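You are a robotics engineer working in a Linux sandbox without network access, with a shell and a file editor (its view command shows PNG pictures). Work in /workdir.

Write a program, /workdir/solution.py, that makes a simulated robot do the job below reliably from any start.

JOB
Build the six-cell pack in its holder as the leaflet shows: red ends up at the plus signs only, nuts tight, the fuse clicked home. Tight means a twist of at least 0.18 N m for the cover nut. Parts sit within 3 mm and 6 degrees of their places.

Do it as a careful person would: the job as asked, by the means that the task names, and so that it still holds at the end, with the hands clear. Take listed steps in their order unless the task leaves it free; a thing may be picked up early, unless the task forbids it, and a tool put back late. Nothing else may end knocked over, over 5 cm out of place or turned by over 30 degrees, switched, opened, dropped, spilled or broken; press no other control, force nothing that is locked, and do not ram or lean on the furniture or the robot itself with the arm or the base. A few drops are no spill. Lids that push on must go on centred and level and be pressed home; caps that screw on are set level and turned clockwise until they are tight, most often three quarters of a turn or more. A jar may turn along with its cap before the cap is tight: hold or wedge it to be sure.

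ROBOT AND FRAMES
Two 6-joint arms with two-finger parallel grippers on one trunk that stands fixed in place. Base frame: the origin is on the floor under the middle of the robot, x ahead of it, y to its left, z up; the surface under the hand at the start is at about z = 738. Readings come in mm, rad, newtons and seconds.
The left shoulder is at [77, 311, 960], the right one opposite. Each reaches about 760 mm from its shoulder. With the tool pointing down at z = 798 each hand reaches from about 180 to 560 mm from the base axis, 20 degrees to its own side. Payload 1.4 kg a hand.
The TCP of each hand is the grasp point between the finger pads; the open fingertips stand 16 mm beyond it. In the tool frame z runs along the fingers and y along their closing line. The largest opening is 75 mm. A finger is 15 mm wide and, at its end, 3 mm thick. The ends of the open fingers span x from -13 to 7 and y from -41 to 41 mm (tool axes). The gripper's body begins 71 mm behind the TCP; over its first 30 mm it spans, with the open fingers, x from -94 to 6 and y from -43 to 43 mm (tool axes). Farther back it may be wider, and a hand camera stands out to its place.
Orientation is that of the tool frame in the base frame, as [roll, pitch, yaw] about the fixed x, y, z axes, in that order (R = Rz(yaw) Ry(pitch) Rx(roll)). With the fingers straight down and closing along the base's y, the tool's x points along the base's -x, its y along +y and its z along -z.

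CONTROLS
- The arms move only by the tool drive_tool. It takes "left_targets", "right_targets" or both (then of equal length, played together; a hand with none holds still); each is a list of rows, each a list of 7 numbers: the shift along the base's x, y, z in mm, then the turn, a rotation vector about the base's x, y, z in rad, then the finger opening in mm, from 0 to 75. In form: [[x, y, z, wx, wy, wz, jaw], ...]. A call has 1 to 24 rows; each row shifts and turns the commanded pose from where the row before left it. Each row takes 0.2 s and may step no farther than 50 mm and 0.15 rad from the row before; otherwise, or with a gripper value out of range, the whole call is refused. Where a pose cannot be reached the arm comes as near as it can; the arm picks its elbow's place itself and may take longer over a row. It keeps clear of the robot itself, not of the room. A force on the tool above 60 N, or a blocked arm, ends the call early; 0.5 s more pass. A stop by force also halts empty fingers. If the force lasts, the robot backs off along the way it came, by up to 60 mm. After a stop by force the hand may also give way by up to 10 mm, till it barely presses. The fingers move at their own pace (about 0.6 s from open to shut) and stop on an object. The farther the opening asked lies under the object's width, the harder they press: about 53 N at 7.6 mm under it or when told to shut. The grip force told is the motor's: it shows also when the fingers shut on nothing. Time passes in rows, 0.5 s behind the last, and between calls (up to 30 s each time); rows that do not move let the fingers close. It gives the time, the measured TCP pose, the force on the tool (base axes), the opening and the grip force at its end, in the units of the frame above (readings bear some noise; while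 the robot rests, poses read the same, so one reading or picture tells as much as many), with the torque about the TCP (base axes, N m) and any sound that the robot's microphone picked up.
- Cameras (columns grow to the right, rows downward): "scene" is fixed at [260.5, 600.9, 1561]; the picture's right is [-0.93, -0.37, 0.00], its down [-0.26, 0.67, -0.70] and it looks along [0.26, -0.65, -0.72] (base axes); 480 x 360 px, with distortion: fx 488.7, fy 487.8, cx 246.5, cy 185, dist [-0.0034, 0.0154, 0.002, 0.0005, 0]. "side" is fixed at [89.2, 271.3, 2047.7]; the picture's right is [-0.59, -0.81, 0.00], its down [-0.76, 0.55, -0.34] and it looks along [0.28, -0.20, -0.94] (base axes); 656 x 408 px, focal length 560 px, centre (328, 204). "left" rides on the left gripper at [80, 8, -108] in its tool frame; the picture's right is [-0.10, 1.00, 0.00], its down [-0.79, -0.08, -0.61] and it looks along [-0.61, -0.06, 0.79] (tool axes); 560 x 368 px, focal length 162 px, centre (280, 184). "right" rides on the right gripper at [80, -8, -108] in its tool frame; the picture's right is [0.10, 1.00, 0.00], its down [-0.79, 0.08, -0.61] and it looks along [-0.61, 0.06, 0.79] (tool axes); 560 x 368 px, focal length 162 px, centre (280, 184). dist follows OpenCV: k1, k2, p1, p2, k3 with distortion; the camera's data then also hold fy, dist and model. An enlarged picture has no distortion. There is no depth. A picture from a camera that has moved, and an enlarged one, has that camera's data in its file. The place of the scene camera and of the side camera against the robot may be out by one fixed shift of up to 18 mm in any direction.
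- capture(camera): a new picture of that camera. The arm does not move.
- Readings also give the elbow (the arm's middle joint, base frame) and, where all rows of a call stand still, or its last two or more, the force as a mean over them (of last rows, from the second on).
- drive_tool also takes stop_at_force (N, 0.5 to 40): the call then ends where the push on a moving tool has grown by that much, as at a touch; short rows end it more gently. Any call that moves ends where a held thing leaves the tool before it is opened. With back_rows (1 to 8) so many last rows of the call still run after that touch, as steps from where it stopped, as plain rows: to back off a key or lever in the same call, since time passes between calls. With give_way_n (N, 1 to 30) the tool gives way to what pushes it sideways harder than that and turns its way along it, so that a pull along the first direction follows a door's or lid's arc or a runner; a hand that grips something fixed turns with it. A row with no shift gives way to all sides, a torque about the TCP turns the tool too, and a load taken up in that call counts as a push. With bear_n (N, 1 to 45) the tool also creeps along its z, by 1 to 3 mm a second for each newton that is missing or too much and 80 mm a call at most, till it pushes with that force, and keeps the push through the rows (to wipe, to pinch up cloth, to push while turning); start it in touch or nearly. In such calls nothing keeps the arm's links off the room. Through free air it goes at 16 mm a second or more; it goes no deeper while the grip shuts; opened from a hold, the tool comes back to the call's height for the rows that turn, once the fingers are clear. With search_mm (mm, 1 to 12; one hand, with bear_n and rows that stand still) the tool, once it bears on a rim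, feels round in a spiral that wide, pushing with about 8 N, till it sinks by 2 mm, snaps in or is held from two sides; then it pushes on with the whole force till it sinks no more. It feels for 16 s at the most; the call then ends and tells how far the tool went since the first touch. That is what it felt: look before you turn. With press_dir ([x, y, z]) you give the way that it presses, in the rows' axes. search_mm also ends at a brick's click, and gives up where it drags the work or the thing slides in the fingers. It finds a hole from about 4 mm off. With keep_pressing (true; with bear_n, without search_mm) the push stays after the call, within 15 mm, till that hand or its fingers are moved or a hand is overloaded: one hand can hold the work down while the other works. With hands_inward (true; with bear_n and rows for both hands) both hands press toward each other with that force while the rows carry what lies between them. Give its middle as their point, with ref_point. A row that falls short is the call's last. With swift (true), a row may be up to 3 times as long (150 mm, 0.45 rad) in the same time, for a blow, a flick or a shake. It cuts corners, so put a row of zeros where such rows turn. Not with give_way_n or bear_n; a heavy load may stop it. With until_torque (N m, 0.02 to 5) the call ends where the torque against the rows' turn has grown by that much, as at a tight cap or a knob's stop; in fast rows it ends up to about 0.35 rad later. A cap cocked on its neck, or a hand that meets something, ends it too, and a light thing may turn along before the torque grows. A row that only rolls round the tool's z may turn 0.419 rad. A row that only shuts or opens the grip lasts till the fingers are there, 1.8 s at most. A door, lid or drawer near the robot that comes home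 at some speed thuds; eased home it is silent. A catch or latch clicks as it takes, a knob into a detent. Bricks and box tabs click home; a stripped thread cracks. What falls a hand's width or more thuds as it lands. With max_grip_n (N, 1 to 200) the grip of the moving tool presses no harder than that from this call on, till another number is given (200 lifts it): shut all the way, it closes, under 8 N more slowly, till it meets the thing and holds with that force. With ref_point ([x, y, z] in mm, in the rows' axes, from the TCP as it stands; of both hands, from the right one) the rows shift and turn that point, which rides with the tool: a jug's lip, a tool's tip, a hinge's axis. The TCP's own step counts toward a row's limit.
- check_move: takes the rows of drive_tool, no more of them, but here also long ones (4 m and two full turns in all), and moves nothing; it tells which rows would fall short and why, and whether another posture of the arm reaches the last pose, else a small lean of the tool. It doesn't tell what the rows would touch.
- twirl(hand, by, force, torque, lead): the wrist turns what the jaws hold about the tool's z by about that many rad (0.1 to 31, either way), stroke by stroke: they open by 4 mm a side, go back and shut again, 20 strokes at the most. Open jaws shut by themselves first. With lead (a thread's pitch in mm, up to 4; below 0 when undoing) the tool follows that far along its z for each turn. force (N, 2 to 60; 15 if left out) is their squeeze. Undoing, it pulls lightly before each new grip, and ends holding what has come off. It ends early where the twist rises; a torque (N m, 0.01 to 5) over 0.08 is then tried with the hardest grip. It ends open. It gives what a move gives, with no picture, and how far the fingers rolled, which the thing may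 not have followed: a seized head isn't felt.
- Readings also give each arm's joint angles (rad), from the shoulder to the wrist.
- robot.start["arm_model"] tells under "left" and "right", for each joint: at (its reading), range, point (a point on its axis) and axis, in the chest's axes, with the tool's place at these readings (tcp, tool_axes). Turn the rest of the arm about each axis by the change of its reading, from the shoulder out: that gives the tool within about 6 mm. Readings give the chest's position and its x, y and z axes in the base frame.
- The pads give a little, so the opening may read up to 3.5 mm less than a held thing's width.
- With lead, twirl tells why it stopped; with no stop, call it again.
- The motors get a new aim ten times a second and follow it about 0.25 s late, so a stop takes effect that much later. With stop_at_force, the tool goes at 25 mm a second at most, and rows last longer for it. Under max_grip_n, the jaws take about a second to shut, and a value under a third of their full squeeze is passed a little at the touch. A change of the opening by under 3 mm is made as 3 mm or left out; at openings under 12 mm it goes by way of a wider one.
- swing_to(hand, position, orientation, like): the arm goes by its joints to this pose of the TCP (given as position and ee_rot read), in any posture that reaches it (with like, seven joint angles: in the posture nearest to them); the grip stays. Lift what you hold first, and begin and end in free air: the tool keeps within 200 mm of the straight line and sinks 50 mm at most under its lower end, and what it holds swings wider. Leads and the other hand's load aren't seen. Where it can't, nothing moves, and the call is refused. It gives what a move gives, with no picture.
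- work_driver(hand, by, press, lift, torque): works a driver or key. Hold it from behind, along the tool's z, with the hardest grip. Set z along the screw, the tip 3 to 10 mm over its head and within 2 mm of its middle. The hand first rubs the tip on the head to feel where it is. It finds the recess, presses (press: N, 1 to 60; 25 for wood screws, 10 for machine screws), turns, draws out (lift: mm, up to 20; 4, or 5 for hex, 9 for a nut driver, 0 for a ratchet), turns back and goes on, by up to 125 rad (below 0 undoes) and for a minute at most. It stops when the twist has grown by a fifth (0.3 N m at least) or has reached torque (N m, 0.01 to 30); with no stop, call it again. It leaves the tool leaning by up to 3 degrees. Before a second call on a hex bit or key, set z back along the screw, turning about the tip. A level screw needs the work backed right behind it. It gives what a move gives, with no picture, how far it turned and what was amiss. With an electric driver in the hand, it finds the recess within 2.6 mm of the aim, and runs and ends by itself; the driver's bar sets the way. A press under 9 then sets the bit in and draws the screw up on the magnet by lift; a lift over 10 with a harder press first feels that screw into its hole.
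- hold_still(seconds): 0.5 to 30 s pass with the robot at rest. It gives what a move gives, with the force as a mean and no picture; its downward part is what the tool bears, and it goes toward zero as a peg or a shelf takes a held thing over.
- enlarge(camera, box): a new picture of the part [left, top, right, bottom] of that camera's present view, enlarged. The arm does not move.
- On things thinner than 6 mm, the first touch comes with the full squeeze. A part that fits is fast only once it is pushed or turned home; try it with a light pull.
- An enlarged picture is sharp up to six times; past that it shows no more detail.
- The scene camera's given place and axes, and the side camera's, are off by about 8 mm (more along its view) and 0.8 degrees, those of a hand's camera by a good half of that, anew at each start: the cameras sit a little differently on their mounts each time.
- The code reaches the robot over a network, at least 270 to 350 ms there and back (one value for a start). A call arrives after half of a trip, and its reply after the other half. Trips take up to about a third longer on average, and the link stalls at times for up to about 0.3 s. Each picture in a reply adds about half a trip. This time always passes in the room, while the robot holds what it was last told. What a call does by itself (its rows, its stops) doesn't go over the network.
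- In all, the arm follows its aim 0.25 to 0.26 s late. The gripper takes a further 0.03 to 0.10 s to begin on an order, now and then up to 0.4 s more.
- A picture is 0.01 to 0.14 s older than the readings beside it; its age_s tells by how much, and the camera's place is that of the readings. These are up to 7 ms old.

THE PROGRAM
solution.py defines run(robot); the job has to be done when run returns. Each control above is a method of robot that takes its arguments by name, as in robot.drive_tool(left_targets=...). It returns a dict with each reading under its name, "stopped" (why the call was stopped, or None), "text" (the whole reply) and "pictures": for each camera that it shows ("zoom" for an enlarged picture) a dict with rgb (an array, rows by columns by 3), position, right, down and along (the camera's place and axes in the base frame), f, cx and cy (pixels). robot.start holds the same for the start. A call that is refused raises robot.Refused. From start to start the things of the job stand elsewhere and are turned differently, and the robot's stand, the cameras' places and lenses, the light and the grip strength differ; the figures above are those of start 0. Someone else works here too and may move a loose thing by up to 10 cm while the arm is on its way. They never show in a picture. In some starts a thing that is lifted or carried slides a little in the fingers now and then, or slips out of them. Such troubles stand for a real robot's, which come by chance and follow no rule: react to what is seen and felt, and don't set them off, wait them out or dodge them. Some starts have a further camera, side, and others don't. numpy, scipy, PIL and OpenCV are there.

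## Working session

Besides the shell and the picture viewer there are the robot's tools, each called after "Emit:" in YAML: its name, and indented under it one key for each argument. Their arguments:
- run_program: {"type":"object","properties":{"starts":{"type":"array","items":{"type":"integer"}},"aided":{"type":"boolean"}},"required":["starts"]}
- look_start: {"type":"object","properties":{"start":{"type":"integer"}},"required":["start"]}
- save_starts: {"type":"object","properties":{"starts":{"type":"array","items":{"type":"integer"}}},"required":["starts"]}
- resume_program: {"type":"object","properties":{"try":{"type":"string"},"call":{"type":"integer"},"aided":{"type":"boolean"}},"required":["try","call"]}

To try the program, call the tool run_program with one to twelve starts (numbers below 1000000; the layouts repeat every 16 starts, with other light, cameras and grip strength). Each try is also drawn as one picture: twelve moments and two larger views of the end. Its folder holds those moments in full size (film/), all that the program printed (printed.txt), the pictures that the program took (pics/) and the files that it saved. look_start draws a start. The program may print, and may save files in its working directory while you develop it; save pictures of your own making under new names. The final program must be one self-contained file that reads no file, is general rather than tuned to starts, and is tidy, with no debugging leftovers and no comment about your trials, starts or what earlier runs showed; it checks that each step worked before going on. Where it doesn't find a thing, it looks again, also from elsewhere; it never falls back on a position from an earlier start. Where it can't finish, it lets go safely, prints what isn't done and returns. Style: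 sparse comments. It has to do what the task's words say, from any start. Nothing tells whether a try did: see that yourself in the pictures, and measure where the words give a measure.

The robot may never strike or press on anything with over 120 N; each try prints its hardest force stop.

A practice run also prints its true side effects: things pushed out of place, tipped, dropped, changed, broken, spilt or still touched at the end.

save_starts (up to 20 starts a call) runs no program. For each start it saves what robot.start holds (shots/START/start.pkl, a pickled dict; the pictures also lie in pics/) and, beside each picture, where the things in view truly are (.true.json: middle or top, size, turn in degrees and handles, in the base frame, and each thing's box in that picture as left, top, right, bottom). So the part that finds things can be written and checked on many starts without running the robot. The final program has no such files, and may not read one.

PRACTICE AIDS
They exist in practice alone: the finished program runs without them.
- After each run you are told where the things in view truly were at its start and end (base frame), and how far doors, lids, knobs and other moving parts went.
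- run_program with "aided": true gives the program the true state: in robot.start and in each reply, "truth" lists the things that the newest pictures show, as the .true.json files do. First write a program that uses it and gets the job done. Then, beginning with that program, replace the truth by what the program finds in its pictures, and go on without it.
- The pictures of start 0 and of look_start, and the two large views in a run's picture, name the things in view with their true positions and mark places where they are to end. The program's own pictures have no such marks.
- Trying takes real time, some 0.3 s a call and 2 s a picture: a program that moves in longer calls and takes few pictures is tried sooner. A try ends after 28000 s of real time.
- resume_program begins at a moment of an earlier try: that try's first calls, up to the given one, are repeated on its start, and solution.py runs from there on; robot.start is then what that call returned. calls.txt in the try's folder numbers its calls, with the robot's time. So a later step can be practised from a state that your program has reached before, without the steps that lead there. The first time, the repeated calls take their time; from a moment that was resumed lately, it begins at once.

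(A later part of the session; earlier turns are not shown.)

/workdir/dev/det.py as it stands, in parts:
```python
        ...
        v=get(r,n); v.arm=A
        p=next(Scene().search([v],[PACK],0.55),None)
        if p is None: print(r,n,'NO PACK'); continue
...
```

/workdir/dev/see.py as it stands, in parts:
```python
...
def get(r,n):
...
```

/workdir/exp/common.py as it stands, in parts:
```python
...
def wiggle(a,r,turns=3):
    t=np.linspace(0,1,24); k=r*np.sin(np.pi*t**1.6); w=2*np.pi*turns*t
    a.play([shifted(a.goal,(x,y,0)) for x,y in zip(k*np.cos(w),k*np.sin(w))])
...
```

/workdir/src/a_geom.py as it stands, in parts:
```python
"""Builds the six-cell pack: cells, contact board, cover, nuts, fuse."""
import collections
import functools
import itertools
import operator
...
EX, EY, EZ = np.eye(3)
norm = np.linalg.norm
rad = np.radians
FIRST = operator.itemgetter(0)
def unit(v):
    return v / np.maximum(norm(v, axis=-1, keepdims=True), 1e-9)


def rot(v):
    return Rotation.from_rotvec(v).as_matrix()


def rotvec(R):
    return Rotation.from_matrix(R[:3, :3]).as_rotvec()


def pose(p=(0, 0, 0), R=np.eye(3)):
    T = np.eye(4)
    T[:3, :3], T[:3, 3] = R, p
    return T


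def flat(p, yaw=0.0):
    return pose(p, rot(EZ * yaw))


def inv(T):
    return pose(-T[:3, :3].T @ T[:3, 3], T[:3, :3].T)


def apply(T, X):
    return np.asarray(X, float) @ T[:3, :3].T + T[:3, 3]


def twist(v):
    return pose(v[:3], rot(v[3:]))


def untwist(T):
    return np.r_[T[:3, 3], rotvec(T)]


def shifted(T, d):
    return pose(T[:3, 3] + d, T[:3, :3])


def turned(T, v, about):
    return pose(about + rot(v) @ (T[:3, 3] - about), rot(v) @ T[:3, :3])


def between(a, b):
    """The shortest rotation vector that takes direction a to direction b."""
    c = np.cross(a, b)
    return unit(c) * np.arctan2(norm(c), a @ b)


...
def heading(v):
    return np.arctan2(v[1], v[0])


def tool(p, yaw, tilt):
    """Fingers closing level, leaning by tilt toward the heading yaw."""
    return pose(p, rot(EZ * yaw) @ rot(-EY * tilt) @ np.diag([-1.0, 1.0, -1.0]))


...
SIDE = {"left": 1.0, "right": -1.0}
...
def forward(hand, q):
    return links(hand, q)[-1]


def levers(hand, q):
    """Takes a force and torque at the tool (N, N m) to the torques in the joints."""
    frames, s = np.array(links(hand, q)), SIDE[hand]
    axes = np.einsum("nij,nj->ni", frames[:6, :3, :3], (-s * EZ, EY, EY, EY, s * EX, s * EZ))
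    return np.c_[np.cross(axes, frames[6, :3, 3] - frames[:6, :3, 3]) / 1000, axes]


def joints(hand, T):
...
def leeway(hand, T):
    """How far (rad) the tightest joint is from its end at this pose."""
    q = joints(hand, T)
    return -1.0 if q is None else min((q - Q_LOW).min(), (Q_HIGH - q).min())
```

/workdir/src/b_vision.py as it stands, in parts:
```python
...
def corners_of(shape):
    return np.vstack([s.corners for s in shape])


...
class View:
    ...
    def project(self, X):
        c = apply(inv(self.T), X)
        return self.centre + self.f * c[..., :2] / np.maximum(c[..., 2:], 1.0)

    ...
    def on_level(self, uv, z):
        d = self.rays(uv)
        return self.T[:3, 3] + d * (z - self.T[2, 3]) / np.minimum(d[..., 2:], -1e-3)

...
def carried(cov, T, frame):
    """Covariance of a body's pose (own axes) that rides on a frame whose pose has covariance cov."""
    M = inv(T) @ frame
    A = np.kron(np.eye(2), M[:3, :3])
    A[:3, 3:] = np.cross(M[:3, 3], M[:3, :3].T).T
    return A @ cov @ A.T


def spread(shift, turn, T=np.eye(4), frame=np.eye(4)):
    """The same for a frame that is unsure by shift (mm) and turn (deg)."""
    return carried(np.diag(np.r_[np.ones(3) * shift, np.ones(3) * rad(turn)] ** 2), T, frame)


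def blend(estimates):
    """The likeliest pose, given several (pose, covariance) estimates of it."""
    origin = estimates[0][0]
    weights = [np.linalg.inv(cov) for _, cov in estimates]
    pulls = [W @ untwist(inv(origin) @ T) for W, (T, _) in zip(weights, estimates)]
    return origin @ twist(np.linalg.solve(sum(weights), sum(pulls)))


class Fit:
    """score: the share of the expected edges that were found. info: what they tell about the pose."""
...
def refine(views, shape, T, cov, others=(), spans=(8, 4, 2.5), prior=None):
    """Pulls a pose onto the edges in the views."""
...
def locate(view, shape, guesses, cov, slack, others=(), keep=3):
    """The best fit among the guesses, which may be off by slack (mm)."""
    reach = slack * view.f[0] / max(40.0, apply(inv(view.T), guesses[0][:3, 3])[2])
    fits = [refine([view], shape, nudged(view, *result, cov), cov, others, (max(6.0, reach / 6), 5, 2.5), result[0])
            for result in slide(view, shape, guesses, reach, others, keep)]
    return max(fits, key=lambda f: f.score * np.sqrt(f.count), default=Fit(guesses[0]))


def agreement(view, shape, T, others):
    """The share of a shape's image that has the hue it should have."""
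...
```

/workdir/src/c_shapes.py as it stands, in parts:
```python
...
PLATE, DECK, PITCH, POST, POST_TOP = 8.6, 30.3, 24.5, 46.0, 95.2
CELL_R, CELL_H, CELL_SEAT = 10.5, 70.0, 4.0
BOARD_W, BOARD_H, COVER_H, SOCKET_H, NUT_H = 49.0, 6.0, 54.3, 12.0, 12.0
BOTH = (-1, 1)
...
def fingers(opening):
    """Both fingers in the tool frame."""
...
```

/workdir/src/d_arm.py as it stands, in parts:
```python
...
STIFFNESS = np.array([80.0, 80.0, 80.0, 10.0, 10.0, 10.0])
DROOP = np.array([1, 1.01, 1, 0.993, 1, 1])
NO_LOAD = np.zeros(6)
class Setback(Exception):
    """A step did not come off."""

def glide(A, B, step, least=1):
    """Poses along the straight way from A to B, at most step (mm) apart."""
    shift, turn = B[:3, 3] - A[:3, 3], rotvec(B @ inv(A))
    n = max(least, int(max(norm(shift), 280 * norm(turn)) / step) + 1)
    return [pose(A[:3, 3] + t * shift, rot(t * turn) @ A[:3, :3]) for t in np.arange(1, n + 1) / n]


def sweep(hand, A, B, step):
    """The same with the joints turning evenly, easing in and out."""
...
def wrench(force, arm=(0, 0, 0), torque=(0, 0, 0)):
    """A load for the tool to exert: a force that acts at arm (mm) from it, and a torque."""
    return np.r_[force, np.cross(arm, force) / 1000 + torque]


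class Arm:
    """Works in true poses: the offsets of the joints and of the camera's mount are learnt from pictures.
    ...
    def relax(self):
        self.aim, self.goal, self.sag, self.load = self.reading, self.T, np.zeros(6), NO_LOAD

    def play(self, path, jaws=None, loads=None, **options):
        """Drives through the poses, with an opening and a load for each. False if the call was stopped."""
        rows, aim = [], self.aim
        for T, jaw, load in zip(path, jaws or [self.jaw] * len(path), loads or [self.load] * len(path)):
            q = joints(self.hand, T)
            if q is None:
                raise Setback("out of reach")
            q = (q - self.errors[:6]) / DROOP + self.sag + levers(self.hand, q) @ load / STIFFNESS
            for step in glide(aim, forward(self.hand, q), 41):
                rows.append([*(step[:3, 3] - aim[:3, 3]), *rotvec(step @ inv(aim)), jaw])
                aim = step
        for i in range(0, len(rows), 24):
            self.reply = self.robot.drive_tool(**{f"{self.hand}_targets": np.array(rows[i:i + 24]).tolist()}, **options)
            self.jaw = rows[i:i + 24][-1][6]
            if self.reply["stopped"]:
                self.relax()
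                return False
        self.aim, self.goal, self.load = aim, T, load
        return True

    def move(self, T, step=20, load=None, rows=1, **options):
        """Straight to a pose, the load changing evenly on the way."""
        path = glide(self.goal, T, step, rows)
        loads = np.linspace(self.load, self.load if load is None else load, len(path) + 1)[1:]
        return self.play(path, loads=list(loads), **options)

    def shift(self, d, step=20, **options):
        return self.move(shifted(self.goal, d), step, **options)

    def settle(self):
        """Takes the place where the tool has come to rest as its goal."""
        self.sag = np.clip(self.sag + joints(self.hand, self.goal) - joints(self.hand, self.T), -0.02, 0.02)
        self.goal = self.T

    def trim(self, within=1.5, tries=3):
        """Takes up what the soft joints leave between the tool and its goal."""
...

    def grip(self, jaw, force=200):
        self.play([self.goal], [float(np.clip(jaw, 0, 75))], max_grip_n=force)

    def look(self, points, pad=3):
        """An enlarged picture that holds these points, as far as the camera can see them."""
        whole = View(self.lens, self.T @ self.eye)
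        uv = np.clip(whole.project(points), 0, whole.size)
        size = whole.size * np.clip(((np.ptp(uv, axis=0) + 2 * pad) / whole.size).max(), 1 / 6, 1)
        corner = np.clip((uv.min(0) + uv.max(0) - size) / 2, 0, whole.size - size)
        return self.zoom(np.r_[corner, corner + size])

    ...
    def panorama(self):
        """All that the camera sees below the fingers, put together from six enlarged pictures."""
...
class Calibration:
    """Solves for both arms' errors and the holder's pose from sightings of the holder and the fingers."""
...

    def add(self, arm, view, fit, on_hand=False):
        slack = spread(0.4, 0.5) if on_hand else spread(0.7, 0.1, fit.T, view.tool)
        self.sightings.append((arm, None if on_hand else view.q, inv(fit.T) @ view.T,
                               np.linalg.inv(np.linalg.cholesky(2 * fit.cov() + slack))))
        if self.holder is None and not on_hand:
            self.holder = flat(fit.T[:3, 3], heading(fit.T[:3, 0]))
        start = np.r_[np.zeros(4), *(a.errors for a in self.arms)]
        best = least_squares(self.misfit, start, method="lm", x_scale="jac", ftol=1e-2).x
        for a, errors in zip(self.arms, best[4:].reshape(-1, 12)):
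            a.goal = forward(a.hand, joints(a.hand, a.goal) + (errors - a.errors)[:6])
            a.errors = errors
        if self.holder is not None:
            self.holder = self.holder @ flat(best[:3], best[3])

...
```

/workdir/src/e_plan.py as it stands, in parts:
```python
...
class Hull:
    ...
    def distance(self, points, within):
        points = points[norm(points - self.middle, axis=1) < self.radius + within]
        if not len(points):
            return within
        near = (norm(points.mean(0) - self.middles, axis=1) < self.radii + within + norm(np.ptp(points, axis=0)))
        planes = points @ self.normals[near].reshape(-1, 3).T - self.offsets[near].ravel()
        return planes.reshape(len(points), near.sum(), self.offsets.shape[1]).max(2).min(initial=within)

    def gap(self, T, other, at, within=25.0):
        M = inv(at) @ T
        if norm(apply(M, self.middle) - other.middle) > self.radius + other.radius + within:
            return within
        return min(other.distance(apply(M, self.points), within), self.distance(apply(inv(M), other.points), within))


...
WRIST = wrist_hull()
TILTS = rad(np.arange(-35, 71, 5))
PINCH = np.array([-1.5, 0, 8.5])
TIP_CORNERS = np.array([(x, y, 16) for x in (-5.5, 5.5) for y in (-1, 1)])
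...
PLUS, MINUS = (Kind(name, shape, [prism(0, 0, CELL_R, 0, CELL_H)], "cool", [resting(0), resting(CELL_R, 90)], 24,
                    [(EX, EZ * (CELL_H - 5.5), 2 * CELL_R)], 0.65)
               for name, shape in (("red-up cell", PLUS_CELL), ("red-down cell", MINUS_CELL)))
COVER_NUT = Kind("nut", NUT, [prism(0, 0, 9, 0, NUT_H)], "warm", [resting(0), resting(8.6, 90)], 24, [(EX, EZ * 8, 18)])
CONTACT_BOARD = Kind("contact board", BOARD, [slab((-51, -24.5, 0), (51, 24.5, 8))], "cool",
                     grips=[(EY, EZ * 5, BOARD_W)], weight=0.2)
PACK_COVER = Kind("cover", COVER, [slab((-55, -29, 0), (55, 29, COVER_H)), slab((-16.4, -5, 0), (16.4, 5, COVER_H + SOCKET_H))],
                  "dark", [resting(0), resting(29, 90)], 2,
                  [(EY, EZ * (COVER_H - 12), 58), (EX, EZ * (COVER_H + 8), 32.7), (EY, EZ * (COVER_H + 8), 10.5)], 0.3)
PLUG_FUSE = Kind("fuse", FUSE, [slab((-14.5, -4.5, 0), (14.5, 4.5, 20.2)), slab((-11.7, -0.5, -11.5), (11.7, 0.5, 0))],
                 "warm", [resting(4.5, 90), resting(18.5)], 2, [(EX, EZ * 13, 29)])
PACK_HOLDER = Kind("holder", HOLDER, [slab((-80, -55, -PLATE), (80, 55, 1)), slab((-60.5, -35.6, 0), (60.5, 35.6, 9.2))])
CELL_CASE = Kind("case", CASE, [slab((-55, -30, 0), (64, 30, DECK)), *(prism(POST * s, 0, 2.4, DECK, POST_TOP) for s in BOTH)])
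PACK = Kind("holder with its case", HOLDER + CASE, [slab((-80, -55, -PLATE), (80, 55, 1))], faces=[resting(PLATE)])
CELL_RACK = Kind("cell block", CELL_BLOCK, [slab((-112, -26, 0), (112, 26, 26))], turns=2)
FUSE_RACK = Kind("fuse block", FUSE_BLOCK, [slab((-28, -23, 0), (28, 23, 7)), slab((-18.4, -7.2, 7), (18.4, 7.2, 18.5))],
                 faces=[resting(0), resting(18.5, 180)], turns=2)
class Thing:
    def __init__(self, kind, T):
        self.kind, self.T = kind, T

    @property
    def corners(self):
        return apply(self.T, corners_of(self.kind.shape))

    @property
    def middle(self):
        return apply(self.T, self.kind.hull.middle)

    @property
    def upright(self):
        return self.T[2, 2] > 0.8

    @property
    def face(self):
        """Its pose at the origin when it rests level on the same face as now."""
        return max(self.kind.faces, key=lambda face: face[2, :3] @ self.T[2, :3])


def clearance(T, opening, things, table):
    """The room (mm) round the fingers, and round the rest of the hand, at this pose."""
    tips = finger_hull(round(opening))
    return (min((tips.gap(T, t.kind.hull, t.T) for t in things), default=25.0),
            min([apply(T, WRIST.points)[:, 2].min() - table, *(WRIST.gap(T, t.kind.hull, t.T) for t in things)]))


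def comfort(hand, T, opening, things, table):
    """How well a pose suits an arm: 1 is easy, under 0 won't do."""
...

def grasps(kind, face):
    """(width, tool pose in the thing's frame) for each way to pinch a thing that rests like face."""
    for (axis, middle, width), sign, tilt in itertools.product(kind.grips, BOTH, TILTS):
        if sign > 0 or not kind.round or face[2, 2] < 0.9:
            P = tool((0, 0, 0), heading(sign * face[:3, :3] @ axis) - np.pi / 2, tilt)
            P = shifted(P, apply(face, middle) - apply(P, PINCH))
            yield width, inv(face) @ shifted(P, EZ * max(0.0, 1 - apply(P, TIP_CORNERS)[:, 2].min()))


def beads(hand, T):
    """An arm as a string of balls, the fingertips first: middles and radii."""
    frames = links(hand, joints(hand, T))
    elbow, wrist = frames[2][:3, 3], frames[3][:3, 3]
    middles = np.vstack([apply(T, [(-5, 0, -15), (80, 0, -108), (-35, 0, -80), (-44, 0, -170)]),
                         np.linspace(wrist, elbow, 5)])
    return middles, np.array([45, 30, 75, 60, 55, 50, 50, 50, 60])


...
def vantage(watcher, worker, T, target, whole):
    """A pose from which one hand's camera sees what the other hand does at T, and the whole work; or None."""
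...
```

View /workdir/out/a.png

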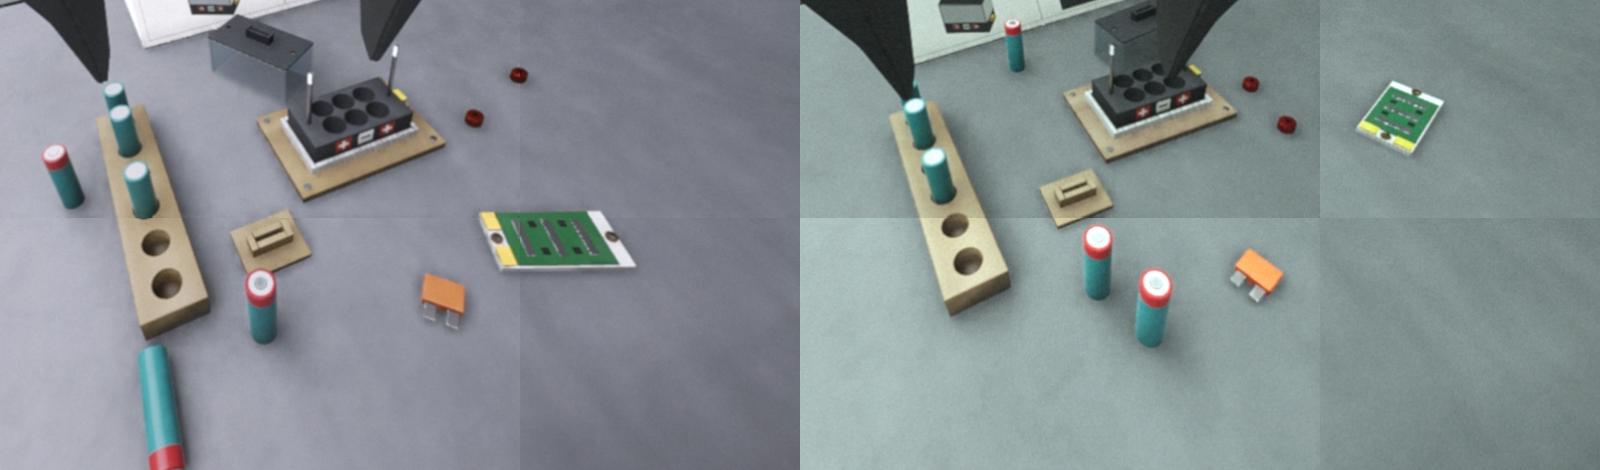

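```bash
cd /workdir && cat > src/f_scene.py <<'E'


# ------------------------------------------------------------ finding things

AREA = np.array([(190, -520), (735, 520)])
STOCK = {CELL_RACK: 1, CONTACT_BOARD: 1, PLUS: 3, MINUS: 3, PACK_COVER: 1, FUSE_RACK: 1, PLUG_FUSE: 1, COVER_NUT: 2}
CUES = {"warm": (4.5, 0, -4.5), "cool": (-5, 5, 0), "dark": (-1.6, -1.6, -1.6)}
OTHER_WAY_UP = {PLUS: MINUS, MINUS: PLUS}


def on_table(T, shift, height, lean, turn):
    """Covariance of the pose of a thing that rests on something."""
    return spread((shift, shift, height), (lean, lean, turn), T, flat(T[:3, 3]))


class Scene:
    """What lies where. The pack's parts are in built, the holder and the case first; all else is loose."""

    def __init__(self):
        self.built, self.loose, self.table = [], [], 738.0

    def rest(self, *things):
        return [t for t in self.built + self.loose if t not in things]

    def scenery(self, view, middle, *things, skew=np.eye(4)):
        """The other bodies that may hide a place, or lie behind it."""
        near = [t for t in self.rest(*things) if norm(t.middle - middle) < 120 + t.kind.hull.radius]
        return [(fingers(view.arm.width), view.tool, 1.5), *((t.kind.shape, skew @ t.T, 0.0) for t in near)]

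    def patches(self, view, cue):
        """(pixel, radius in mm) of each patch of this colour that no known thing explains, the largest first."""
        mask = (view.shades @ np.float32(CUES[cue]) > 1).astype(np.uint8)
        for shape, T in [(fingers(view.arm.width), view.tool), *((t.kind.shape, t.T) for t in self.rest())]:
            for corners in (apply(T, solid.corners) for solid in shape):
                if apply(inv(view.T), corners)[:, 2].min() > 10:
                    outline = cv2.convexHull(np.int32(view.project(corners).round()))
                    cv2.polylines(cv2.fillConvexPoly(mask, outline, 0), [outline], True, 0, 7)
        _, _, stats, middles = cv2.connectedComponentsWithStats(cv2.morphologyEx(mask, cv2.MORPH_OPEN, np.ones((3, 3))))
        places = view.on_level(middles[1:], self.table + 15)
        radii = np.sqrt(stats[1:, 4] / np.pi) * apply(inv(view.T), places)[:, 2] / view.f[0]
        near = ((places[:, :2] > AREA[0] - 40) & (places[:, :2] < AREA[1] + 40)).all(1)
        return sorted(zip(middles[1:][near], radii[near]), key=lambda patch: -patch[1])

    def tell_apart(self, views, thing):
        """Turns a thing end for end where the colours say so. True if it did."""
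        if thing.kind in OTHER_WAY_UP:
            twin = Thing(OTHER_WAY_UP[thing.kind], thing.T)
        elif len(thing.kind.turns) == 1:
            twin = Thing(thing.kind, thing.T @ flat((0, 0, 0), np.pi))
        else:
            return False
        own, other = (sum(agreement(view, t.kind.shape, t.T, self.scenery(view, t.middle, thing)) for view in views)
                      for t in (thing, twin))
        if other > own:
            thing.kind, thing.T = twin.kind, twin.T
        return other > own

    def proof(self, views, thing):
        """How well the views bear a thing out, 0 to 1. Its pose is taken from the one that shows it best."""
        kind, seen = thing.kind, []
        for view in views:
            others = self.scenery(view, thing.middle, thing)
            fit = locate(view, kind.shape, [thing.T], on_table(thing.T, 6, 2, 0.5, 1), 10, others, 2)
            seen.append((fit.count * (0.3 + 0.7 * agreement(view, kind.shape, fit.T, others)), fit))
        count, best = max(seen, key=FIRST)
        thing.T = best.T
        taken = any(t.kind.hull.distance(apply(inv(t.T), [thing.middle]), 1) < 0 for t in self.rest(thing))
        if count < 20 or taken or (thing.middle[:2] != np.clip(thing.middle[:2], *AREA)).any():
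            return 0.0
        return sum(map(FIRST, seen)) / sum(fit.expected for _, fit in seen)

    def trials(self, views, view, kind, uv, radius):
        """(how sure, thing) for each face on which a thing that shows as this patch may rest."""
        size = kind.hull.radius
        for face in kind.faces if 0.12 * size < radius < 1.4 * size else ():
            middle = apply(face, kind.hull.middle)
            at = view.on_level(uv, self.table + middle[2])
            period = 360 / len(kind.turns) if abs(face[2, 2]) > 0.9 else 360
            guesses = [flat(at, yaw) @ pose(-middle) @ face for yaw in rad(np.arange(0, period, 10 if size > 50 else 15))]
            cov = on_table(face, size, *{PACK: (20, 4), PLUG_FUSE: (4, 15)}.get(kind, (2, 0.5)), 8 if period > 15 else 0.1)
            others = self.scenery(view, at)
            fit = locate(view, kind.shape, guesses, cov, 3 + 0.6 * size, others, 2 + len(guesses) // 8)
            if fit.score > 0.35:
                thing = Thing(kind, refine([view], kind.shape, fit.T, cov, others, (5, 2.5)).T)
                self.tell_apart(views, thing)
                yield self.proof(views, thing) - (face is not kind.faces[0]) * 1.8 / size, thing

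    def search(self, views, kind, level):
        """Gives the things of this kind that the views show and that are not yet known."""
        for view in views:
            tried = []
            while fresh := [p for p in self.patches(view, kind.cue) if all(norm(p[0] - uv) > 2 for uv in tried)]:
                for uv, radius in fresh:
                    tried.append(uv)
                    sure, thing = max(self.trials(views, view, kind, uv, radius), key=FIRST, default=(0, None))
                    if sure > level:
                        yield thing
                        break

    def lacking(self, kind):
        kinds = {kind, OTHER_WAY_UP.get(kind, kind)}
        return max(0, sum(map(STOCK.get, kinds)) - sum(t.kind in kinds for t in self.rest()))

    def search_rack(self, views, rack):
        for T in sorted((rack.T @ pose((36 * i - 90, 0, 6)) for i in range(6)), key=lambda T: T[0, 3]):
            if self.lacking(PLUS) and all(norm(t.T[:3, 3] - T[:3, 3]) > 15 for t in self.rest(rack)):
                cells = [Thing(kind, T) for kind in (PLUS, MINUS)]
                sure, cell = max(((self.proof(views, cell), cell) for cell in cells), key=FIRST)
                if sure > 0.5 and norm(cell.T[:3, 3] - T[:3, 3]) < 12:
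                    self.loose.append(cell)

    def take_stock(self, views):
        for level, kind in itertools.product((0.62, 0.52), STOCK):
            for thing in itertools.islice(self.search(views, kind, level), self.lacking(kind)):
                self.loose.append(thing)
            for rack in [t for t in self.loose if t.kind is kind is CELL_RACK]:
                self.search_rack(views, rack)
        for cell in self.loose:
            if cell.kind in OTHER_WAY_UP and not cell.upright and sum(t.kind is cell.kind for t in self.rest()) > 3:
                cell.kind, cell.T = OTHER_WAY_UP[cell.kind], cell.T @ pose(EZ * CELL_H, rot(EY * np.pi))

    def anchor(self, view, skew, cov, slack, extra=()):
        """Where the view shows the pack, as a shift from where it is known to be, and the covariance at the case.

        The case has play in the holder, and the cover on the case, so their places are brought up to date.
        """
        case = self.built[1]
        for i, thing in enumerate(self.built):
            if thing.kind not in (PACK_HOLDER, CELL_CASE, PACK_COVER):
                continue
            play = spread((0.6, 0.6, 0.05), (0.05, 0.05, 0.5)) * (1 if thing is case else 0.3 * bool(i))
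            unsure, guess = carried(cov, thing.T, case.T) + play, skew @ thing.T
            fit = locate(view, thing.kind.shape, [guess], unsure, slack,
                         [*self.scenery(view, thing.middle, thing, skew=skew), *extra], 1 if slack < 4 else 3)
            if fit.good:
                moved = thing.T @ twist(play @ np.linalg.solve(unsure, untwist(inv(guess) @ fit.T)))
                move = flat((*moved[:2, 3], thing.T[2, 3]), heading(moved[:3, 0])) @ inv(thing.T)
                for above in self.built[i:] if thing is case else [thing]:
                    above.T = move @ above.T
                skew, cov, slack = fit.T @ inv(thing.T), carried(fit.cov(unsure), case.T, thing.T), min(slack, 3)
        return skew, cov
E
cat > src/g_bench.py <<'E'


# ------------------------------------------------------ looking and handling

PARK = {hand: tool((250, 400 * s, 950), rad(10 * s), 0) for hand, s in SIDE.items()}
LOOKOUTS = [{hand: tool((x, y * s, 1060), rad(yaw * s), rad(tilt)) for hand, s in SIDE.items()}
            for x, y, yaw, tilt in ((300, 230, -10, 20), (430, 330, -35, 15), (440, 160, 5, 10))]
SPARE = 11.0

Plan = collections.namedtuple("Plan", "ease arm width start goal grasp")


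def around(points, margin):
    return np.vstack([points + margin * d for d in (*np.eye(3), *-np.eye(3))])


class Bench(Scene):
    """The moves that are the same for every part."""

    def __init__(self, robot):
        super().__init__()
        self.robot, self.arms = robot, [Arm(robot, hand) for hand in SIDE]

    def other(self, arm):
        return self.arms[arm is self.arms[0]]

    def cross(self, arm, T):
        """Up, across and down again."""
        load = np.vstack([WRIST.points, TIP_CORNERS, *([apply(arm.hold, arm.held.kind.hull.points)] if arm.held else [])])

        def raised(P):
            lifts = np.linspace(max(0, self.table + 150 - apply(P, load)[:, 2].min()), 0, 8)
            return next((L for h in lifts if leeway(arm.hand, L := shifted(P, EZ * h)) > 0.03), P)

        A, B = raised(arm.goal), raised(T)
        arm.play(glide(arm.goal, A, 25) + [raised(P) for P in sweep(arm.hand, A, B, 36)] + glide(B, T, 25))

    def park(self, arm):
        if norm(arm.goal - PARK[arm.hand]) > 40:
            self.cross(arm, PARK[arm.hand])

    def travel(self, arm, T):
        self.park(self.other(arm))
        self.cross(arm, T)

    def overlook(self, lookout):
        for arm in sorted(self.arms, key=lambda a: a.goal[1, 3] * SIDE[a.hand]):
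            self.cross(arm, lookout[arm.hand])
            arm.grip(75)
        return [arm.panorama() for arm in self.arms]

    def survey(self, views=None):
        """Finds all loose things, from further lookouts while any is lacking."""
        views = views or self.overlook(LOOKOUTS[0])
        self.loose = [thing for thing in self.loose if self.proof(views, thing) > 0.6]
        self.take_stock(views)
        for lookout in LOOKOUTS[1:]:
            if any(map(self.lacking, STOCK)):
                self.take_stock(self.overlook(lookout))

    def get_bearings(self):
        """Finds the holder, learns the arms' errors on it, and finds the parts."""
        self.built, self.loose, calibration = [], [], Calibration(self.arms)
        for lookout in LOOKOUTS:
            views = self.overlook(lookout)
            for view in views:
                if pack := next(self.search([view], PACK, 0.6), None):
                    calibration.add(view, refine([view], PACK.shape, pack.T, spread(10, 3), self.scenery(view, pack.middle)))
            if calibration.holder is not None:
                break
        else:
            raise Setback("the holder is nowhere to be seen")
        for arm in self.arms:
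            self.calibrate(arm, calibration)
        self.built = [Thing(PACK_HOLDER, calibration.holder), Thing(CELL_CASE, calibration.holder)]
        self.table = calibration.holder[2, 3] - PLATE
        self.survey([view.arm.view(view.picture) for view in views])

    def calibrate(self, arm, calibration):
        arm.grip(30)
        view = arm.look(apply(arm.T, [(0, -25, 25), (0, 25, 25), (10, 0, -25), (-30, 0, -10)]))
        fit = locate(view, fingers(arm.width), [view.tool], spread(5, 0.6, view.tool, view.T), 14)
        if not fit.good:
            raise Setback(f"the {arm.hand} camera does not show the fingers")
        calibration.add(view, fit, on_hand=True)
        arm.jaw, side, sightings = 75.0, SIDE[arm.hand], 0
        for back, up, yaw, tilt in (150, 170, 0, 20), (30, 150, 35, 40), (20, 140, 80, 35), (130, 150, -50, 5), (30, 150, -35, 40):
            middle = calibration.holder[:3, 3]
            ahead = unit((middle - (60, 300 * side, 0)) * (1, 1, 0))
            poses = (tool(middle - (back + more) * ahead + up * EZ, heading(ahead) + rad(yaw * side) * (1 - more / 300), rad(tilt))
                     for more in range(0, 200, 20))
            if (T := next((P for P in poses if leeway(arm.hand, P) > 0.15), None)) is not None:
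                self.travel(arm, T)
                view, fit = arm.look(apply(calibration.holder, corners_of(PACK.shape)), 12), Fit(calibration.holder)
                for slack in 25, 8:
                    cov = spread(8, 3, fit.T, view.tool) + spread(5, 1)
                    fit = locate(view, PACK.shape, [fit.T], cov, slack, self.scenery(view, middle))
                if fit.score > 0.65:
                    calibration.add(view, fit)
                    sightings += 1
        if sightings < 2:
            raise Setback(f"the {arm.hand} camera does not show the holder")

    def ease(self, thing, arm, width, T):
        return comfort(arm.hand, T, width + SPARE, self.rest(thing), self.table)

    def endings(self, thing, goals):
        """Every grasp with which an arm can hold the thing at one of the goals."""
        plans = [max((Plan(self.ease(thing, arm, width, T @ G), arm, width, None, T, G) for T in goals), key=FIRST)
                 for arm in self.arms for width, G in grasps(thing)]
        return [p for p in plans if p.ease > 0]

    def join(self, thing, endings):
        """The best of these grasps for the thing where it lies, or None."""
        best = None
        for plan in sorted(endings, key=FIRST, reverse=True):
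            if best and plan.ease + 0.2 * (plan.ease + 1.5) < best.ease:
                break
            for T in thing.alike:
                here = self.ease(thing, plan.arm, plan.width, T @ plan.grasp)
                ease = min(here, plan.ease) + 0.2 * (here + plan.ease)
                if here > 0 and (best is None or ease > best.ease):
                    best = plan._replace(ease=ease, start=T)
        return best

    def stopover(self, thing, goals):
        """A plan that sets the thing down where it can be taken up again for one of the goals, or None."""
        kind, best = thing.kind, None
        trial = Thing(kind, kind.faces[0])
        takings, endings, onward = self.endings(thing, thing.alike), self.endings(trial, goals), []
        for x, y, yaw in itertools.product(range(290, 500, 50), range(-300, 301, 60), range(0, 1 if kind.round else 360, 30)):
            trial.T = flat((x, y, self.table), rad(yaw)) @ kind.faces[0]
            if all(kind.hull.gap(trial.T, t.kind.hull, t.T, 31) > 30 for t in self.rest()):
                onward.append(self.join(trial, endings))
        for second in sorted(filter(None, onward), key=FIRST, reverse=True)[:120]:
            if best and second.ease < best.ease + 0.02:
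                break
            trial.T = second.start
            first = self.join(trial, takings)
            if first and (best is None or first.ease > best.ease):
                best = first._replace(ease=min(first.ease, second.ease), start=first.goal, goal=first.start)
        return best

    def sight(self, arm, thing, slack):
        """Looks closely at a loose thing."""
        kind, view = thing.kind, arm.look(around(thing.corners, slack))
        cov = on_table(thing.T, slack, 2.5, 4 if kind is PLUG_FUSE else 0.5, 0.1 if len(thing.alike) > 1 else 0.5 * slack)
        fit = locate(view, kind.shape, [thing.T], cov, slack, self.scenery(view, thing.middle, thing))
        if not fit.good:
            self.loose.remove(thing)
            self.loose += itertools.islice(self.search([view], kind, 0.55), 1)
            raise Setback(f"the {kind.name} is not as it was seen")
        thing.T = fit.T
        if self.tell_apart([view], thing):
            raise Setback(f"the {kind.name} is the other way round")

    def sight_held(self, arm, slack):
        """Brings the held thing's pose in the fingers up to date."""
        thing = arm.held
        arm.check_grip()
        view = arm.look(around(apply(arm.T @ arm.hold, corners_of(thing.kind.shape)), slack))
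        pinch = view.tool @ pose(PINCH)
        guesses = [turned(view.tool @ arm.hold, pinch[:3, 1] * rad(a), pinch[:3, 3]) for a in (0, -8, 8, -16, 16)]
        fit = locate(view, thing.kind.shape, guesses, spread((slack, 1, slack), (1.5, 5, 1.5), guesses[0], pinch), 1.5 * slack,
                     self.scenery(view, pinch[:3, 3], thing))
        if not fit.good:
            raise Setback(f"the {thing.kind.name} is not in the fingers as it was taken")
        arm.hold = inv(view.tool) @ fit.T

    def pick(self, thing, plan):
        arm, G = plan.arm, plan.grasp
        thing.T, arm.jaw = plan.start, min(75.0, plan.width + SPARE)
        over = EZ * (thing.corners[:, 2].max() + 12 - apply(thing.T @ G, TIP_CORNERS)[:, 2].min())
        self.travel(arm, shifted(thing.T @ G, over + 30 * EZ))
        self.sight(arm, thing, 14)
        arm.move(shifted(thing.T @ G, over), 10)
        arm.trim()
        self.sight(arm, thing, 4)
        arm.move(thing.T @ G, 8)
        arm.trim(1.2)
        arm.held, arm.hold = thing, inv(arm.T) @ thing.T
        arm.grip(0)
        if abs(arm.width + 1.5 - plan.width) > 3.5:
            arm.let_go(SPARE)
            raise Setback(f"the fingers missed the {thing.kind.name}")
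        arm.shift(40 * EZ, 10)
        self.sight_held(arm, 4)

    def set_down(self, arm, T):
        self.travel(arm, shifted(T @ inv(arm.hold), 30 * EZ))
        with contextlib.suppress(Setback):
            self.sight_held(arm, 4)
        arm.move(shifted(T @ inv(arm.hold), 8 * EZ), 8)
        arm.trim()
        arm.shift(-10 * EZ, 4)
        arm.check_grip()
        arm.held.T = T
        arm.let_go(SPARE)

    def fetch(self, kind, goals):
        """Picks up a part so that it can go to one of the goals, after setting it down elsewhere if need be."""
        for again in True, True, False:
            things = [t for t in self.loose if t.kind is kind]
            if not things:
                raise Setback(f"no {kind.name} is to be seen")
            ways = [(plan.ease, t, plan) for t in things if (plan := self.join(t, self.endings(t, goals)))]
            ease, thing, plan = max(ways, key=FIRST, default=(0, things[0], None))
            detour = again and ease < 0.7 and self.stopover(thing, goals)
            if detour and detour.ease > ease + 0.3:
                self.pick(thing, detour)
                self.set_down(detour.arm, detour.goal)
            elif plan:
                self.pick(thing, plan)
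                return plan
        raise Setback(f"no hand can take the {kind.name} as it lies")
E
python - <<'E'
p='/workdir/src/a_geom.py'; s=open(p).read()
s=s.replace("import collections\n","import collections\nimport contextlib\n")
open(p,'w').write(s)

p='/workdir/src/e_plan.py'; s=open(p).read()
a=s.index("    @property\n    def face("); b=s.index("def clearance(")
s=s[:a]+'''    @property
    def alike(self):
        """The poses that it may just as well be said to have."""
        return [self.T @ S for S in self.kind.turns] if self.kind.round and self.upright else [self.T]


'''+s[b:]
a=s.index("def grasps("); b=s.index("def beads(")
s=s[:a]+'''def grasps(thing):
    """(width, tool pose in the thing's frame) for each way to pinch it with the fingertips clear of the table."""
    kind, up = thing.kind, thing.T[2, :3]
    level = max(kind.faces, key=lambda face: abs(face[2, :3] @ up))[:3, :3]
    level = level if level[2] @ up > 0 else level @ rot(EZ * np.pi)
    floor = (kind.hull.points @ up).min() + 1
    for (axis, middle, width), sign, tilt in itertools.product(kind.grips, BOTH[len(thing.alike) > 1:], TILTS):
        if abs(level[2] @ axis) < 0.5:
            G = pose(R=level.T) @ tool((0, 0, 0), heading(sign * level @ axis) - np.pi / 2, tilt)
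            G = shifted(G, middle - apply(G, PINCH))
            yield width, shifted(G, up * max(0.0, floor - (apply(G, TIP_CORNERS * (1, width / 2 + 6, 1)) @ up).min()))


'''+s[b:]
open(p,'w').write(s)

p='/workdir/src/d_arm.py'; s=open(p).read()
a=s.index("    def play("); b=s.index("    def move(")
s=s[:a]+'''    def play(self, path, loads=None, **options):
        """Drives through the poses, with a load for each, on top of the held thing's weight."""
        rows, aim, borne = [], self.aim, wrench(EZ * (self.held.kind.weight if self.held else 0))
        for T, load in zip(path, loads or [self.load] * len(path)):
            q = joints(self.hand, T)
            if q is None:
                raise Setback("a place is out of reach")
            q = (q - self.errors[:6]) / DROOP + self.sag + levers(self.hand, q) @ (load + borne) / STIFFNESS
            for step in glide(aim, forward(self.hand, q), 41):
                rows.append([*(step[:3, 3] - aim[:3, 3]), *rotvec(step @ inv(aim)), self.jaw])
                aim = step
        for i in range(0, len(rows), 24):
            self.send(rows[i:i + 24], **options)
        self.aim, self.goal, self.load = aim, T, load

    def send(self, rows, **options):
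        self.reply = self.robot.drive_tool(**{f"{self.hand}_targets": np.array(rows, float).tolist()}, **options)
        if self.reply["stopped"]:
            self.relax()
            raise Stopped(f"the {self.hand} arm was stopped ({self.reply['stopped']})")

'''+s[b:]
s=s.replace("        return self.play(path, loads=list(loads), **options)","        self.play(path, list(loads), **options)").replace("        return self.move(shifted(self.goal, d), step, **options)","        self.move(shifted(self.goal, d), step, **options)")
s=s.replace('''def glide(''','''class Stopped(Setback):
    """A move was ended early."""


def glide(''',1)
a=s.index("    def grip("); b=s.index("    def look(")
s=s[:a]+'''    def grip(self, jaw):
        self.jaw = min(jaw, 75.0)
        if abs(self.width - self.jaw) > 1:
            self.send([[0] * 6 + [self.jaw]])

    def check_grip(self):
        if self.held is None or self.width < 5:
            self.held = None
            raise Setback("the part has slipped out of the fingers")

    def let_go(self, spare):
        self.grip(self.width + spare + 1)
        self.held = None
        self.shift(45 * EZ, 12, load=NO_LOAD)

'''+s[b:]
s=s.replace("def add(self, arm, view, fit, on_hand=False):","def add(self, view, fit, on_hand=False):").replace("self.sightings.append((arm, None","self.sightings.append((view.arm, None")
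open(p,'w').write(s)
E
cat > src/h_job.py <<'E'


# ------------------------------------------------------------------ the job

BOARD_SEAT, COVER_SEAT = 74.4, 30.7
LID = COVER_SEAT + COVER_H
FUSE_SEAT = LID + SOCKET_H

# Heights of a part's origin over the plate: where it is clear of all, where it enters, where it is let go.
# play: how far off it may be as it enters. ends: how far from its middle it enters.
Way = collections.namedtuple("Way", "clear mouth stop play ends")
WAYS = {PLUS: Way(86, DECK, 18, 2.5, 0), MINUS: Way(86, DECK, 18, 2.5, 0),
        CONTACT_BOARD: Way(110, POST_TOP, BOARD_SEAT, 1, POST), PACK_COVER: Way(112, POST_TOP - 52, COVER_SEAT, 1, POST),
        COVER_NUT: Way(108, POST_TOP, 90, 1.5, 0), PLUG_FUSE: Way(122, FUSE_SEAT + 11.5, FUSE_SEAT + 4, 1, 10)}


class Gauge:
    """Measures where the held part is against the pack, with the worker's camera and perhaps the other hand's."""

    def __init__(self, scene, seat, arm, *watchers):
        self.scene, self.seat, self.arm, self.drift = scene, seat, arm, np.eye(4)
        self.skews = {eye: (np.eye(4), spread(6, 0.6)) for eye in (*watchers, arm)}
        self.read(8, afresh=True)

    def views(self, eye, afresh):
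        part, (holder, case) = self.arm.held, self.scene.built[:2]
        small = part.kind.hull.radius < 25
        if afresh or not small:
            yield eye.look(np.vstack([part.corners, holder.corners, case.corners]), 4)
        if small:
            yield eye.look(around(np.vstack([part.corners, Thing(part.kind, case.T @ self.seat).corners]), 8))

    def read(self, slack=3, afresh=False):
        """Sets pose, the part's pose in the case's frame."""
        arm, part, case = self.arm, self.arm.held, self.scene.built[1]
        arm.check_grip()
        part.T = self.drift @ arm.T @ arm.hold
        estimates = [(inv(case.T) @ part.T, spread(slack, slack))]
        for eye, (skew, cov) in self.skews.items():
            hand = [] if eye is arm else [(fingers(arm.width), skew @ part.T @ inv(arm.hold), 1.5)]
            cov = cov + (spread(1.5, 0.2) if eye is arm else spread(0.3, 0.05))
            for view in self.views(eye, afresh):
                guess = view.tool @ arm.hold if eye is arm else skew @ part.T
                skew, cov = self.scene.anchor(view, skew, cov, slack, hand)
            others = self.scene.scenery(view, part.middle, part, skew=skew) + hand
            for reach in slack, 12:
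                fit = locate(view, part.kind.shape, [guess], spread(reach, (reach, reach, 0.1 if part.kind.round else reach)),
                             reach, others, 1 if reach < 4 else 3)
                if fit.good:
                    unsure = fit.cov(spread(10, 5)) + carried(cov, fit.T, skew @ case.T)
                    estimates.append((inv(skew @ case.T) @ fit.T, unsure + spread(0.15, 0.1) + along(view, fit.T)))
                    arm.hold = inv(view.tool) @ fit.T if eye is arm else arm.hold
                    break
        if len(estimates) == 1:
            raise Setback(f"the {part.kind.name} is not to be seen in the fingers")
        self.pose = blend(estimates)
        part.T = case.T @ self.pose
        self.drift = part.T @ inv(arm.T @ arm.hold)


def along(view, T):
    """Covariance for how poorly one picture tells a distance."""
    ray = np.r_[apply(inv(T), view.T[:3, 3]), 0, 0, 0]
    return 0.005**2 * np.outer(ray, ray)


class Job(Bench):
    def __init__(self, robot):
        super().__init__(robot)
        self.home = None

    @property
    def case(self):
        return self.built[1]

    def skew(self, arm):
        """How far this arm's reckoning is off at the pack."""
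        view = arm.look(np.vstack([t.corners for t in self.built]), 4)
        return self.anchor(view, np.eye(4), spread(5, 0.6), 7)[0]

    def rise(self, arm, thing, slack=6):
        """Measures a part that sits in the pack, and gives its height over the plate."""
        skew = self.skew(arm)
        view = arm.look(around(apply(skew, thing.corners), slack))
        fit = locate(view, thing.kind.shape, [skew @ thing.T], spread((0.5, 0.5, slack), (1, 1, 0.5)), slack,
                     self.scenery(view, thing.middle, thing, skew=skew))
        off = (inv(skew @ thing.T) @ fit.T)[:3, 3]
        if not fit.good or norm(off[:2]) > 3:
            raise Setback(f"the {thing.kind.name} is not in its place")
        thing.T = shifted(thing.T, off[2] * EZ)
        return thing.T[2, 3] - self.case.T[2, 3]

    def feed(self, gauge, way, aside):
        """Lowers the held part into its place in small steps, by sight. False if it sticks."""
        arm, part, push, last = gauge.arm, gauge.arm.held, 0.0, np.inf
        wiggles = [2.5, 4.0]
        for _ in range(24):
            height = gauge.pose[2, 3] + way.ends * abs(gauge.pose[2, 0])
            over, off = height - way.mouth, norm((gauge.pose - gauge.seat)[:2, 3] - aside)
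            if height < way.stop + 2:
                return off < 3.5
            drop = np.clip(0.6 * over + 0.5, 0.5, 20)
            if over < -2.5:
                drop = min(height - way.stop, 14)
            elif over < 2.5 * way.play and off < way.play - 1:
                drop = min(height - way.stop, 18)
            if over < 1 and height > last - 0.4:
                push, drop = push + 0.4, 0.5
            elif over < -2.5:
                push = min(push, 0.4)
            last = height
            if arm.T[2, 3] - arm.goal[2, 3] > 14 or push > 1.3 and not wiggles:
                break
            if push > 1.3:
                arm.wiggle(wiggles.pop(0))
            else:
                want = self.case.T @ pose((*(gauge.seat[:2, 3] + aside), gauge.pose[2, 3] - drop), gauge.seat[:3, :3])
                if part.kind.round:
                    want = pose(want[:3, 3], rot(between(part.T[:3, 2], EZ)) @ part.T[:3, :3])
                arm.move(want @ inv(part.T) @ arm.goal, 4, load=wrench(-push * EZ, part.T[:3, 3] - arm.T[:3, 3]))
            gauge.read()
        return False

    def insert(self, kind, x, y, z):
        """Fetches a part, feeds it into its place and lets go. Gives the arm, which is left over the part."""
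        way = WAYS[kind]
        seat = pose((x, y, way.stop))
        plan = self.fetch(kind, [self.case.T @ seat @ S for S in kind.turns])
        arm, part, seat = plan.arm, plan.arm.held, inv(self.case.T) @ plan.goal
        self.home = part.T
        self.travel(arm, shifted(plan.goal, EZ * (way.clear - way.stop)) @ inv(arm.hold))
        part.T, watchers = arm.goal @ arm.hold, []
        if way.play < 2:
            P = vantage(self.other(arm), arm, arm.goal, apply(self.case.T, (x, 0, 92)),
                        np.vstack([self.built[0].corners, apply(part.T, kind.hull.points[::20])]))
            if P is not None:
                watchers = [self.other(arm)]
                watchers[0].jaw = 75.0
                self.cross(watchers[0], P)
        arm.settle()
        gauge = Gauge(self, seat, arm, *watchers)
        for aside in np.array([(0, 0), (0, 0), (0.7, 0.7), (-0.7, -0.7), (0.7, -0.7), (-0.7, 0.7)]):
            if kind is PLUG_FUSE:
                aside = aside + (inv(self.case.T) @ self.part(PACK_COVER).T)[:2, 3]
            if self.feed(gauge, way, aside):
                break
            arm.shift(EZ * (arm.T[2, 3] - arm.goal[2, 3] + 8 + max(0, way.mouth - gauge.pose[2, 3])), 4, load=NO_LOAD)
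            arm.settle()
            gauge.read(8)
        else:
            raise Setback(f"the {kind.name} does not go in")
        arm.shift(0 * EZ, load=NO_LOAD)
        arm.let_go(SPARE - 2)
        part.T = self.case.T @ pose((x, y, z), seat[:3, :3])
        self.loose.remove(part)
        self.built.append(part)
        return arm

    def part(self, kind):
        return next(t for t in reversed(self.built) if t.kind is kind)
E
python - <<'E'
p='/workdir/src/d_arm.py'; s=open(p).read()
s=s.replace('''    def settle(self):''','''    def wiggle(self, radius):
        t = np.linspace(0, 1, 24)
        spiral = radius * np.sin(np.pi * t**1.6) * np.exp(6j * np.pi * t)
        self.play([shifted(self.goal, (z.real, z.imag, 0)) for z in spiral])

    def settle(self):''')
open(p,'w').write(s)
E
cd dev; sed -i 's/search(\[v\],\[PACK\],0.55)/search([v],PACK,0.6)/' det.py;  (python det.py 026.{6,7,8,9,10,12} > /tmp/b.txt 2>&1 &  python det.py 026.{0,1,2,3,4,5} 2>&1 | tail -30; wait; cat /tmp/b.txt) ; grep -A4 CONFIG ../runs/024_start0/log.txt | grep -v '^#' | head -24; grep TIGHT ../runs/023_start0/log.txt | awk '{printf "%s:%s ",$2,$3}'
```

```text
026.0 9s 3 lack {} c c71 rue72 rd l65 rd l67 rd l79 cabd74 rue79 rue81 cr91 f c87 f86 n88 n77 | rej [('cell b', 0.46), ('cover', 0.49)]
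026.1 9s 3 lack {} c c76 rd l66 rd l70 rd l85 cabd70 rue81 rue68 rue70 cr79 f c86 f87 n75 n74 | rej [('cell b', 0.5), ('cover', 0.41)]
026.2 12s 3 lack {} c c74 rd l61 rd l60 rd l63 cabd68 rue79 cr96 f c81 f79 n88 n90 rue61 rue62 | rej [('cell b', 0.48)]
     red-up cell [371.4 254.1   8.4] [  90.2    0.  -112.7]
026.3 11s 3 lack {} c c75 rd l67 rd l70 rd l78 cabd77 rue83 rue88 rue78 cr90 f c74 f89 n84 n89 | rej [('cell b', 0.49), ('red-up', 0.62), ('cover', 0.48)]
     fuse [523.8 204.8   4.5] [ 83.8  14.  -31. ]
026.4 13s 3 lack {} c c70 rd l58 rd l66 rd l70 rue78 rue70 rue63 cr83 f c84 f81 n72 n69 cabd56 | rej [('cell b', 0.48)]
     red-up cell [375.  290.4   8.7] [ 90.1  -0.  -88.6]
026.5 13s 3 lack {} c c78 rd l68 rd l73 rd l74 cabd88 rue92 rue83 rue88 cr87 f c73 f97 n92 n93 | rej [('red-up', 0.54), ('cover', 0.44), ('cover', 0.6)]
026.6 10s 3 lack {} c c78 rd l63 rd l65 rd l70 cabd78 rue81 rue82 rue77 cr92 f c84 f91 n85 n86 | rej [('cell b', 0.53)]
026.7 9s 4 lack {} c c78 rd l74 rd l68 rd l81 cabd87 rue91 rue86 rue88 cr95 f c97 f95 n88 n90 | rej [('red-up', 0.53)]
026.8 9s 3 lack {} c c75 rd l70 rd l71 rd l80 cabd73 rue80 rue73 rue83 cr96 f c85 f90 n72 n85 | rej []
026.9 16s 3 lack {} c c67 rue75 rd l73 rd l71 rd l82 cabd78 rue86 rue87 cr83 f c96 f94 n84 n83 | rej []
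026.10 10s 3 lack {} c c78 rd l74 rd l78 rd l80 cabd78 rue87 rue78 rue80 cr89 f c88 f76 n93 n88 | rej [('cell b', 0.52), ('red-up', 0.4)]
     fuse [436.1  75.1   5.1] [ 79.6  14.9 142.3]
026.12 9s 3 lack {} c c70 rd l65 rd l69 rd l77 cabd79 rue80 rue65 rue77 cr97 f c72 f88 n81 n82 | rej [('red-up', 0.4)]
CONFIG 30 [-1.5  0.   8.5] 2.5 5 pic 8 [61.0] [-16.0] 
 [[ 0.02  0.08  0.13  0.11  0.16  0.18]
 [ 0.86  0.78  1.04  1.22  1.36  1.2 ]
 [16.1  15.7  15.7  15.5  15.5  15.5 ]]
--
CONFIG 30 [-1.5  0.   8.5] 2.5 1 pic 29 [2.0] [-56.0] 
 [[ 0.15  0.21  0.08  0.23  0.34  0.61]
 [ 1.04  1.56  0.06  1.19  2.13  2.21]
 [16.7  16.8  16.2  15.5  15.7  16.  ]]
--
CONFIG 20 (-2, 0, 8) 1.5 5 pic 52 [-43.0] [-65.0] 
 [[ 0.14  0.2   0.35  0.41  0.18  0.15]
 [ 1.    1.56  2.13  3.13  1.62  0.48]
 [16.7  15.8  15.8  16.4  16.7  15.8 ]]
--
CONFIG 45 (-1, 0, 6) 1.5 5 pic 74 [-50.0] [-62.0] 
 [[ 0.26  0.07  0.41  0.48  0.19  0.13]
 [ 1.11  0.21  1.98  1.4   0.67  0.26]
 [16.7  15.8  15.8  16.7  16.7  15.5 ]]
--
CONFIG 65 (0, 0, 3) 1.0 5 pic 94 [-48.0] [-113.0] 
 [[ 0.24  0.29  0.26  0.28  0.19 -0.01]
 [ 1.21  1.02  1.08  0.83  0.57 -0.1 ]
 [16.5  16.7  16.7  16.7  16.7  16.  ]]
5:0.07 10:0.08 15:0.1 20:0.12 25:0.0 30:0.2 31.5:0.14 36.5:0.09 41.5:0.09 46.5:0.15 51.5:0.16 53.0:0.1 58.0:0.18 59.5:0.12 64.5:0.13 69.5:0.18 71.0:0.11 76.0:0.32 77.5:0.18 79.0:0.18 80.5:0.33 82.0:0.17 83.5:0.21 85.0:0.21 86.5:0.2 88.0:0.22 89.5:0.27 91.0:0.31 92.5:0.19 94.0:0.24 95.5:0.29 97.0:0.26 98.5:0.44 100.0:0.27 101.5:0.27 103.0:0.25 104.5:0.29 106.0:0.21 107.5:0.23 109.0:0.3 110.5:0.2 112.0:0.17 113.5:0.17 115.0:0.19 116.5:0.13 121.5:0.1 126.5:-0.02 131.5:0.15 
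```

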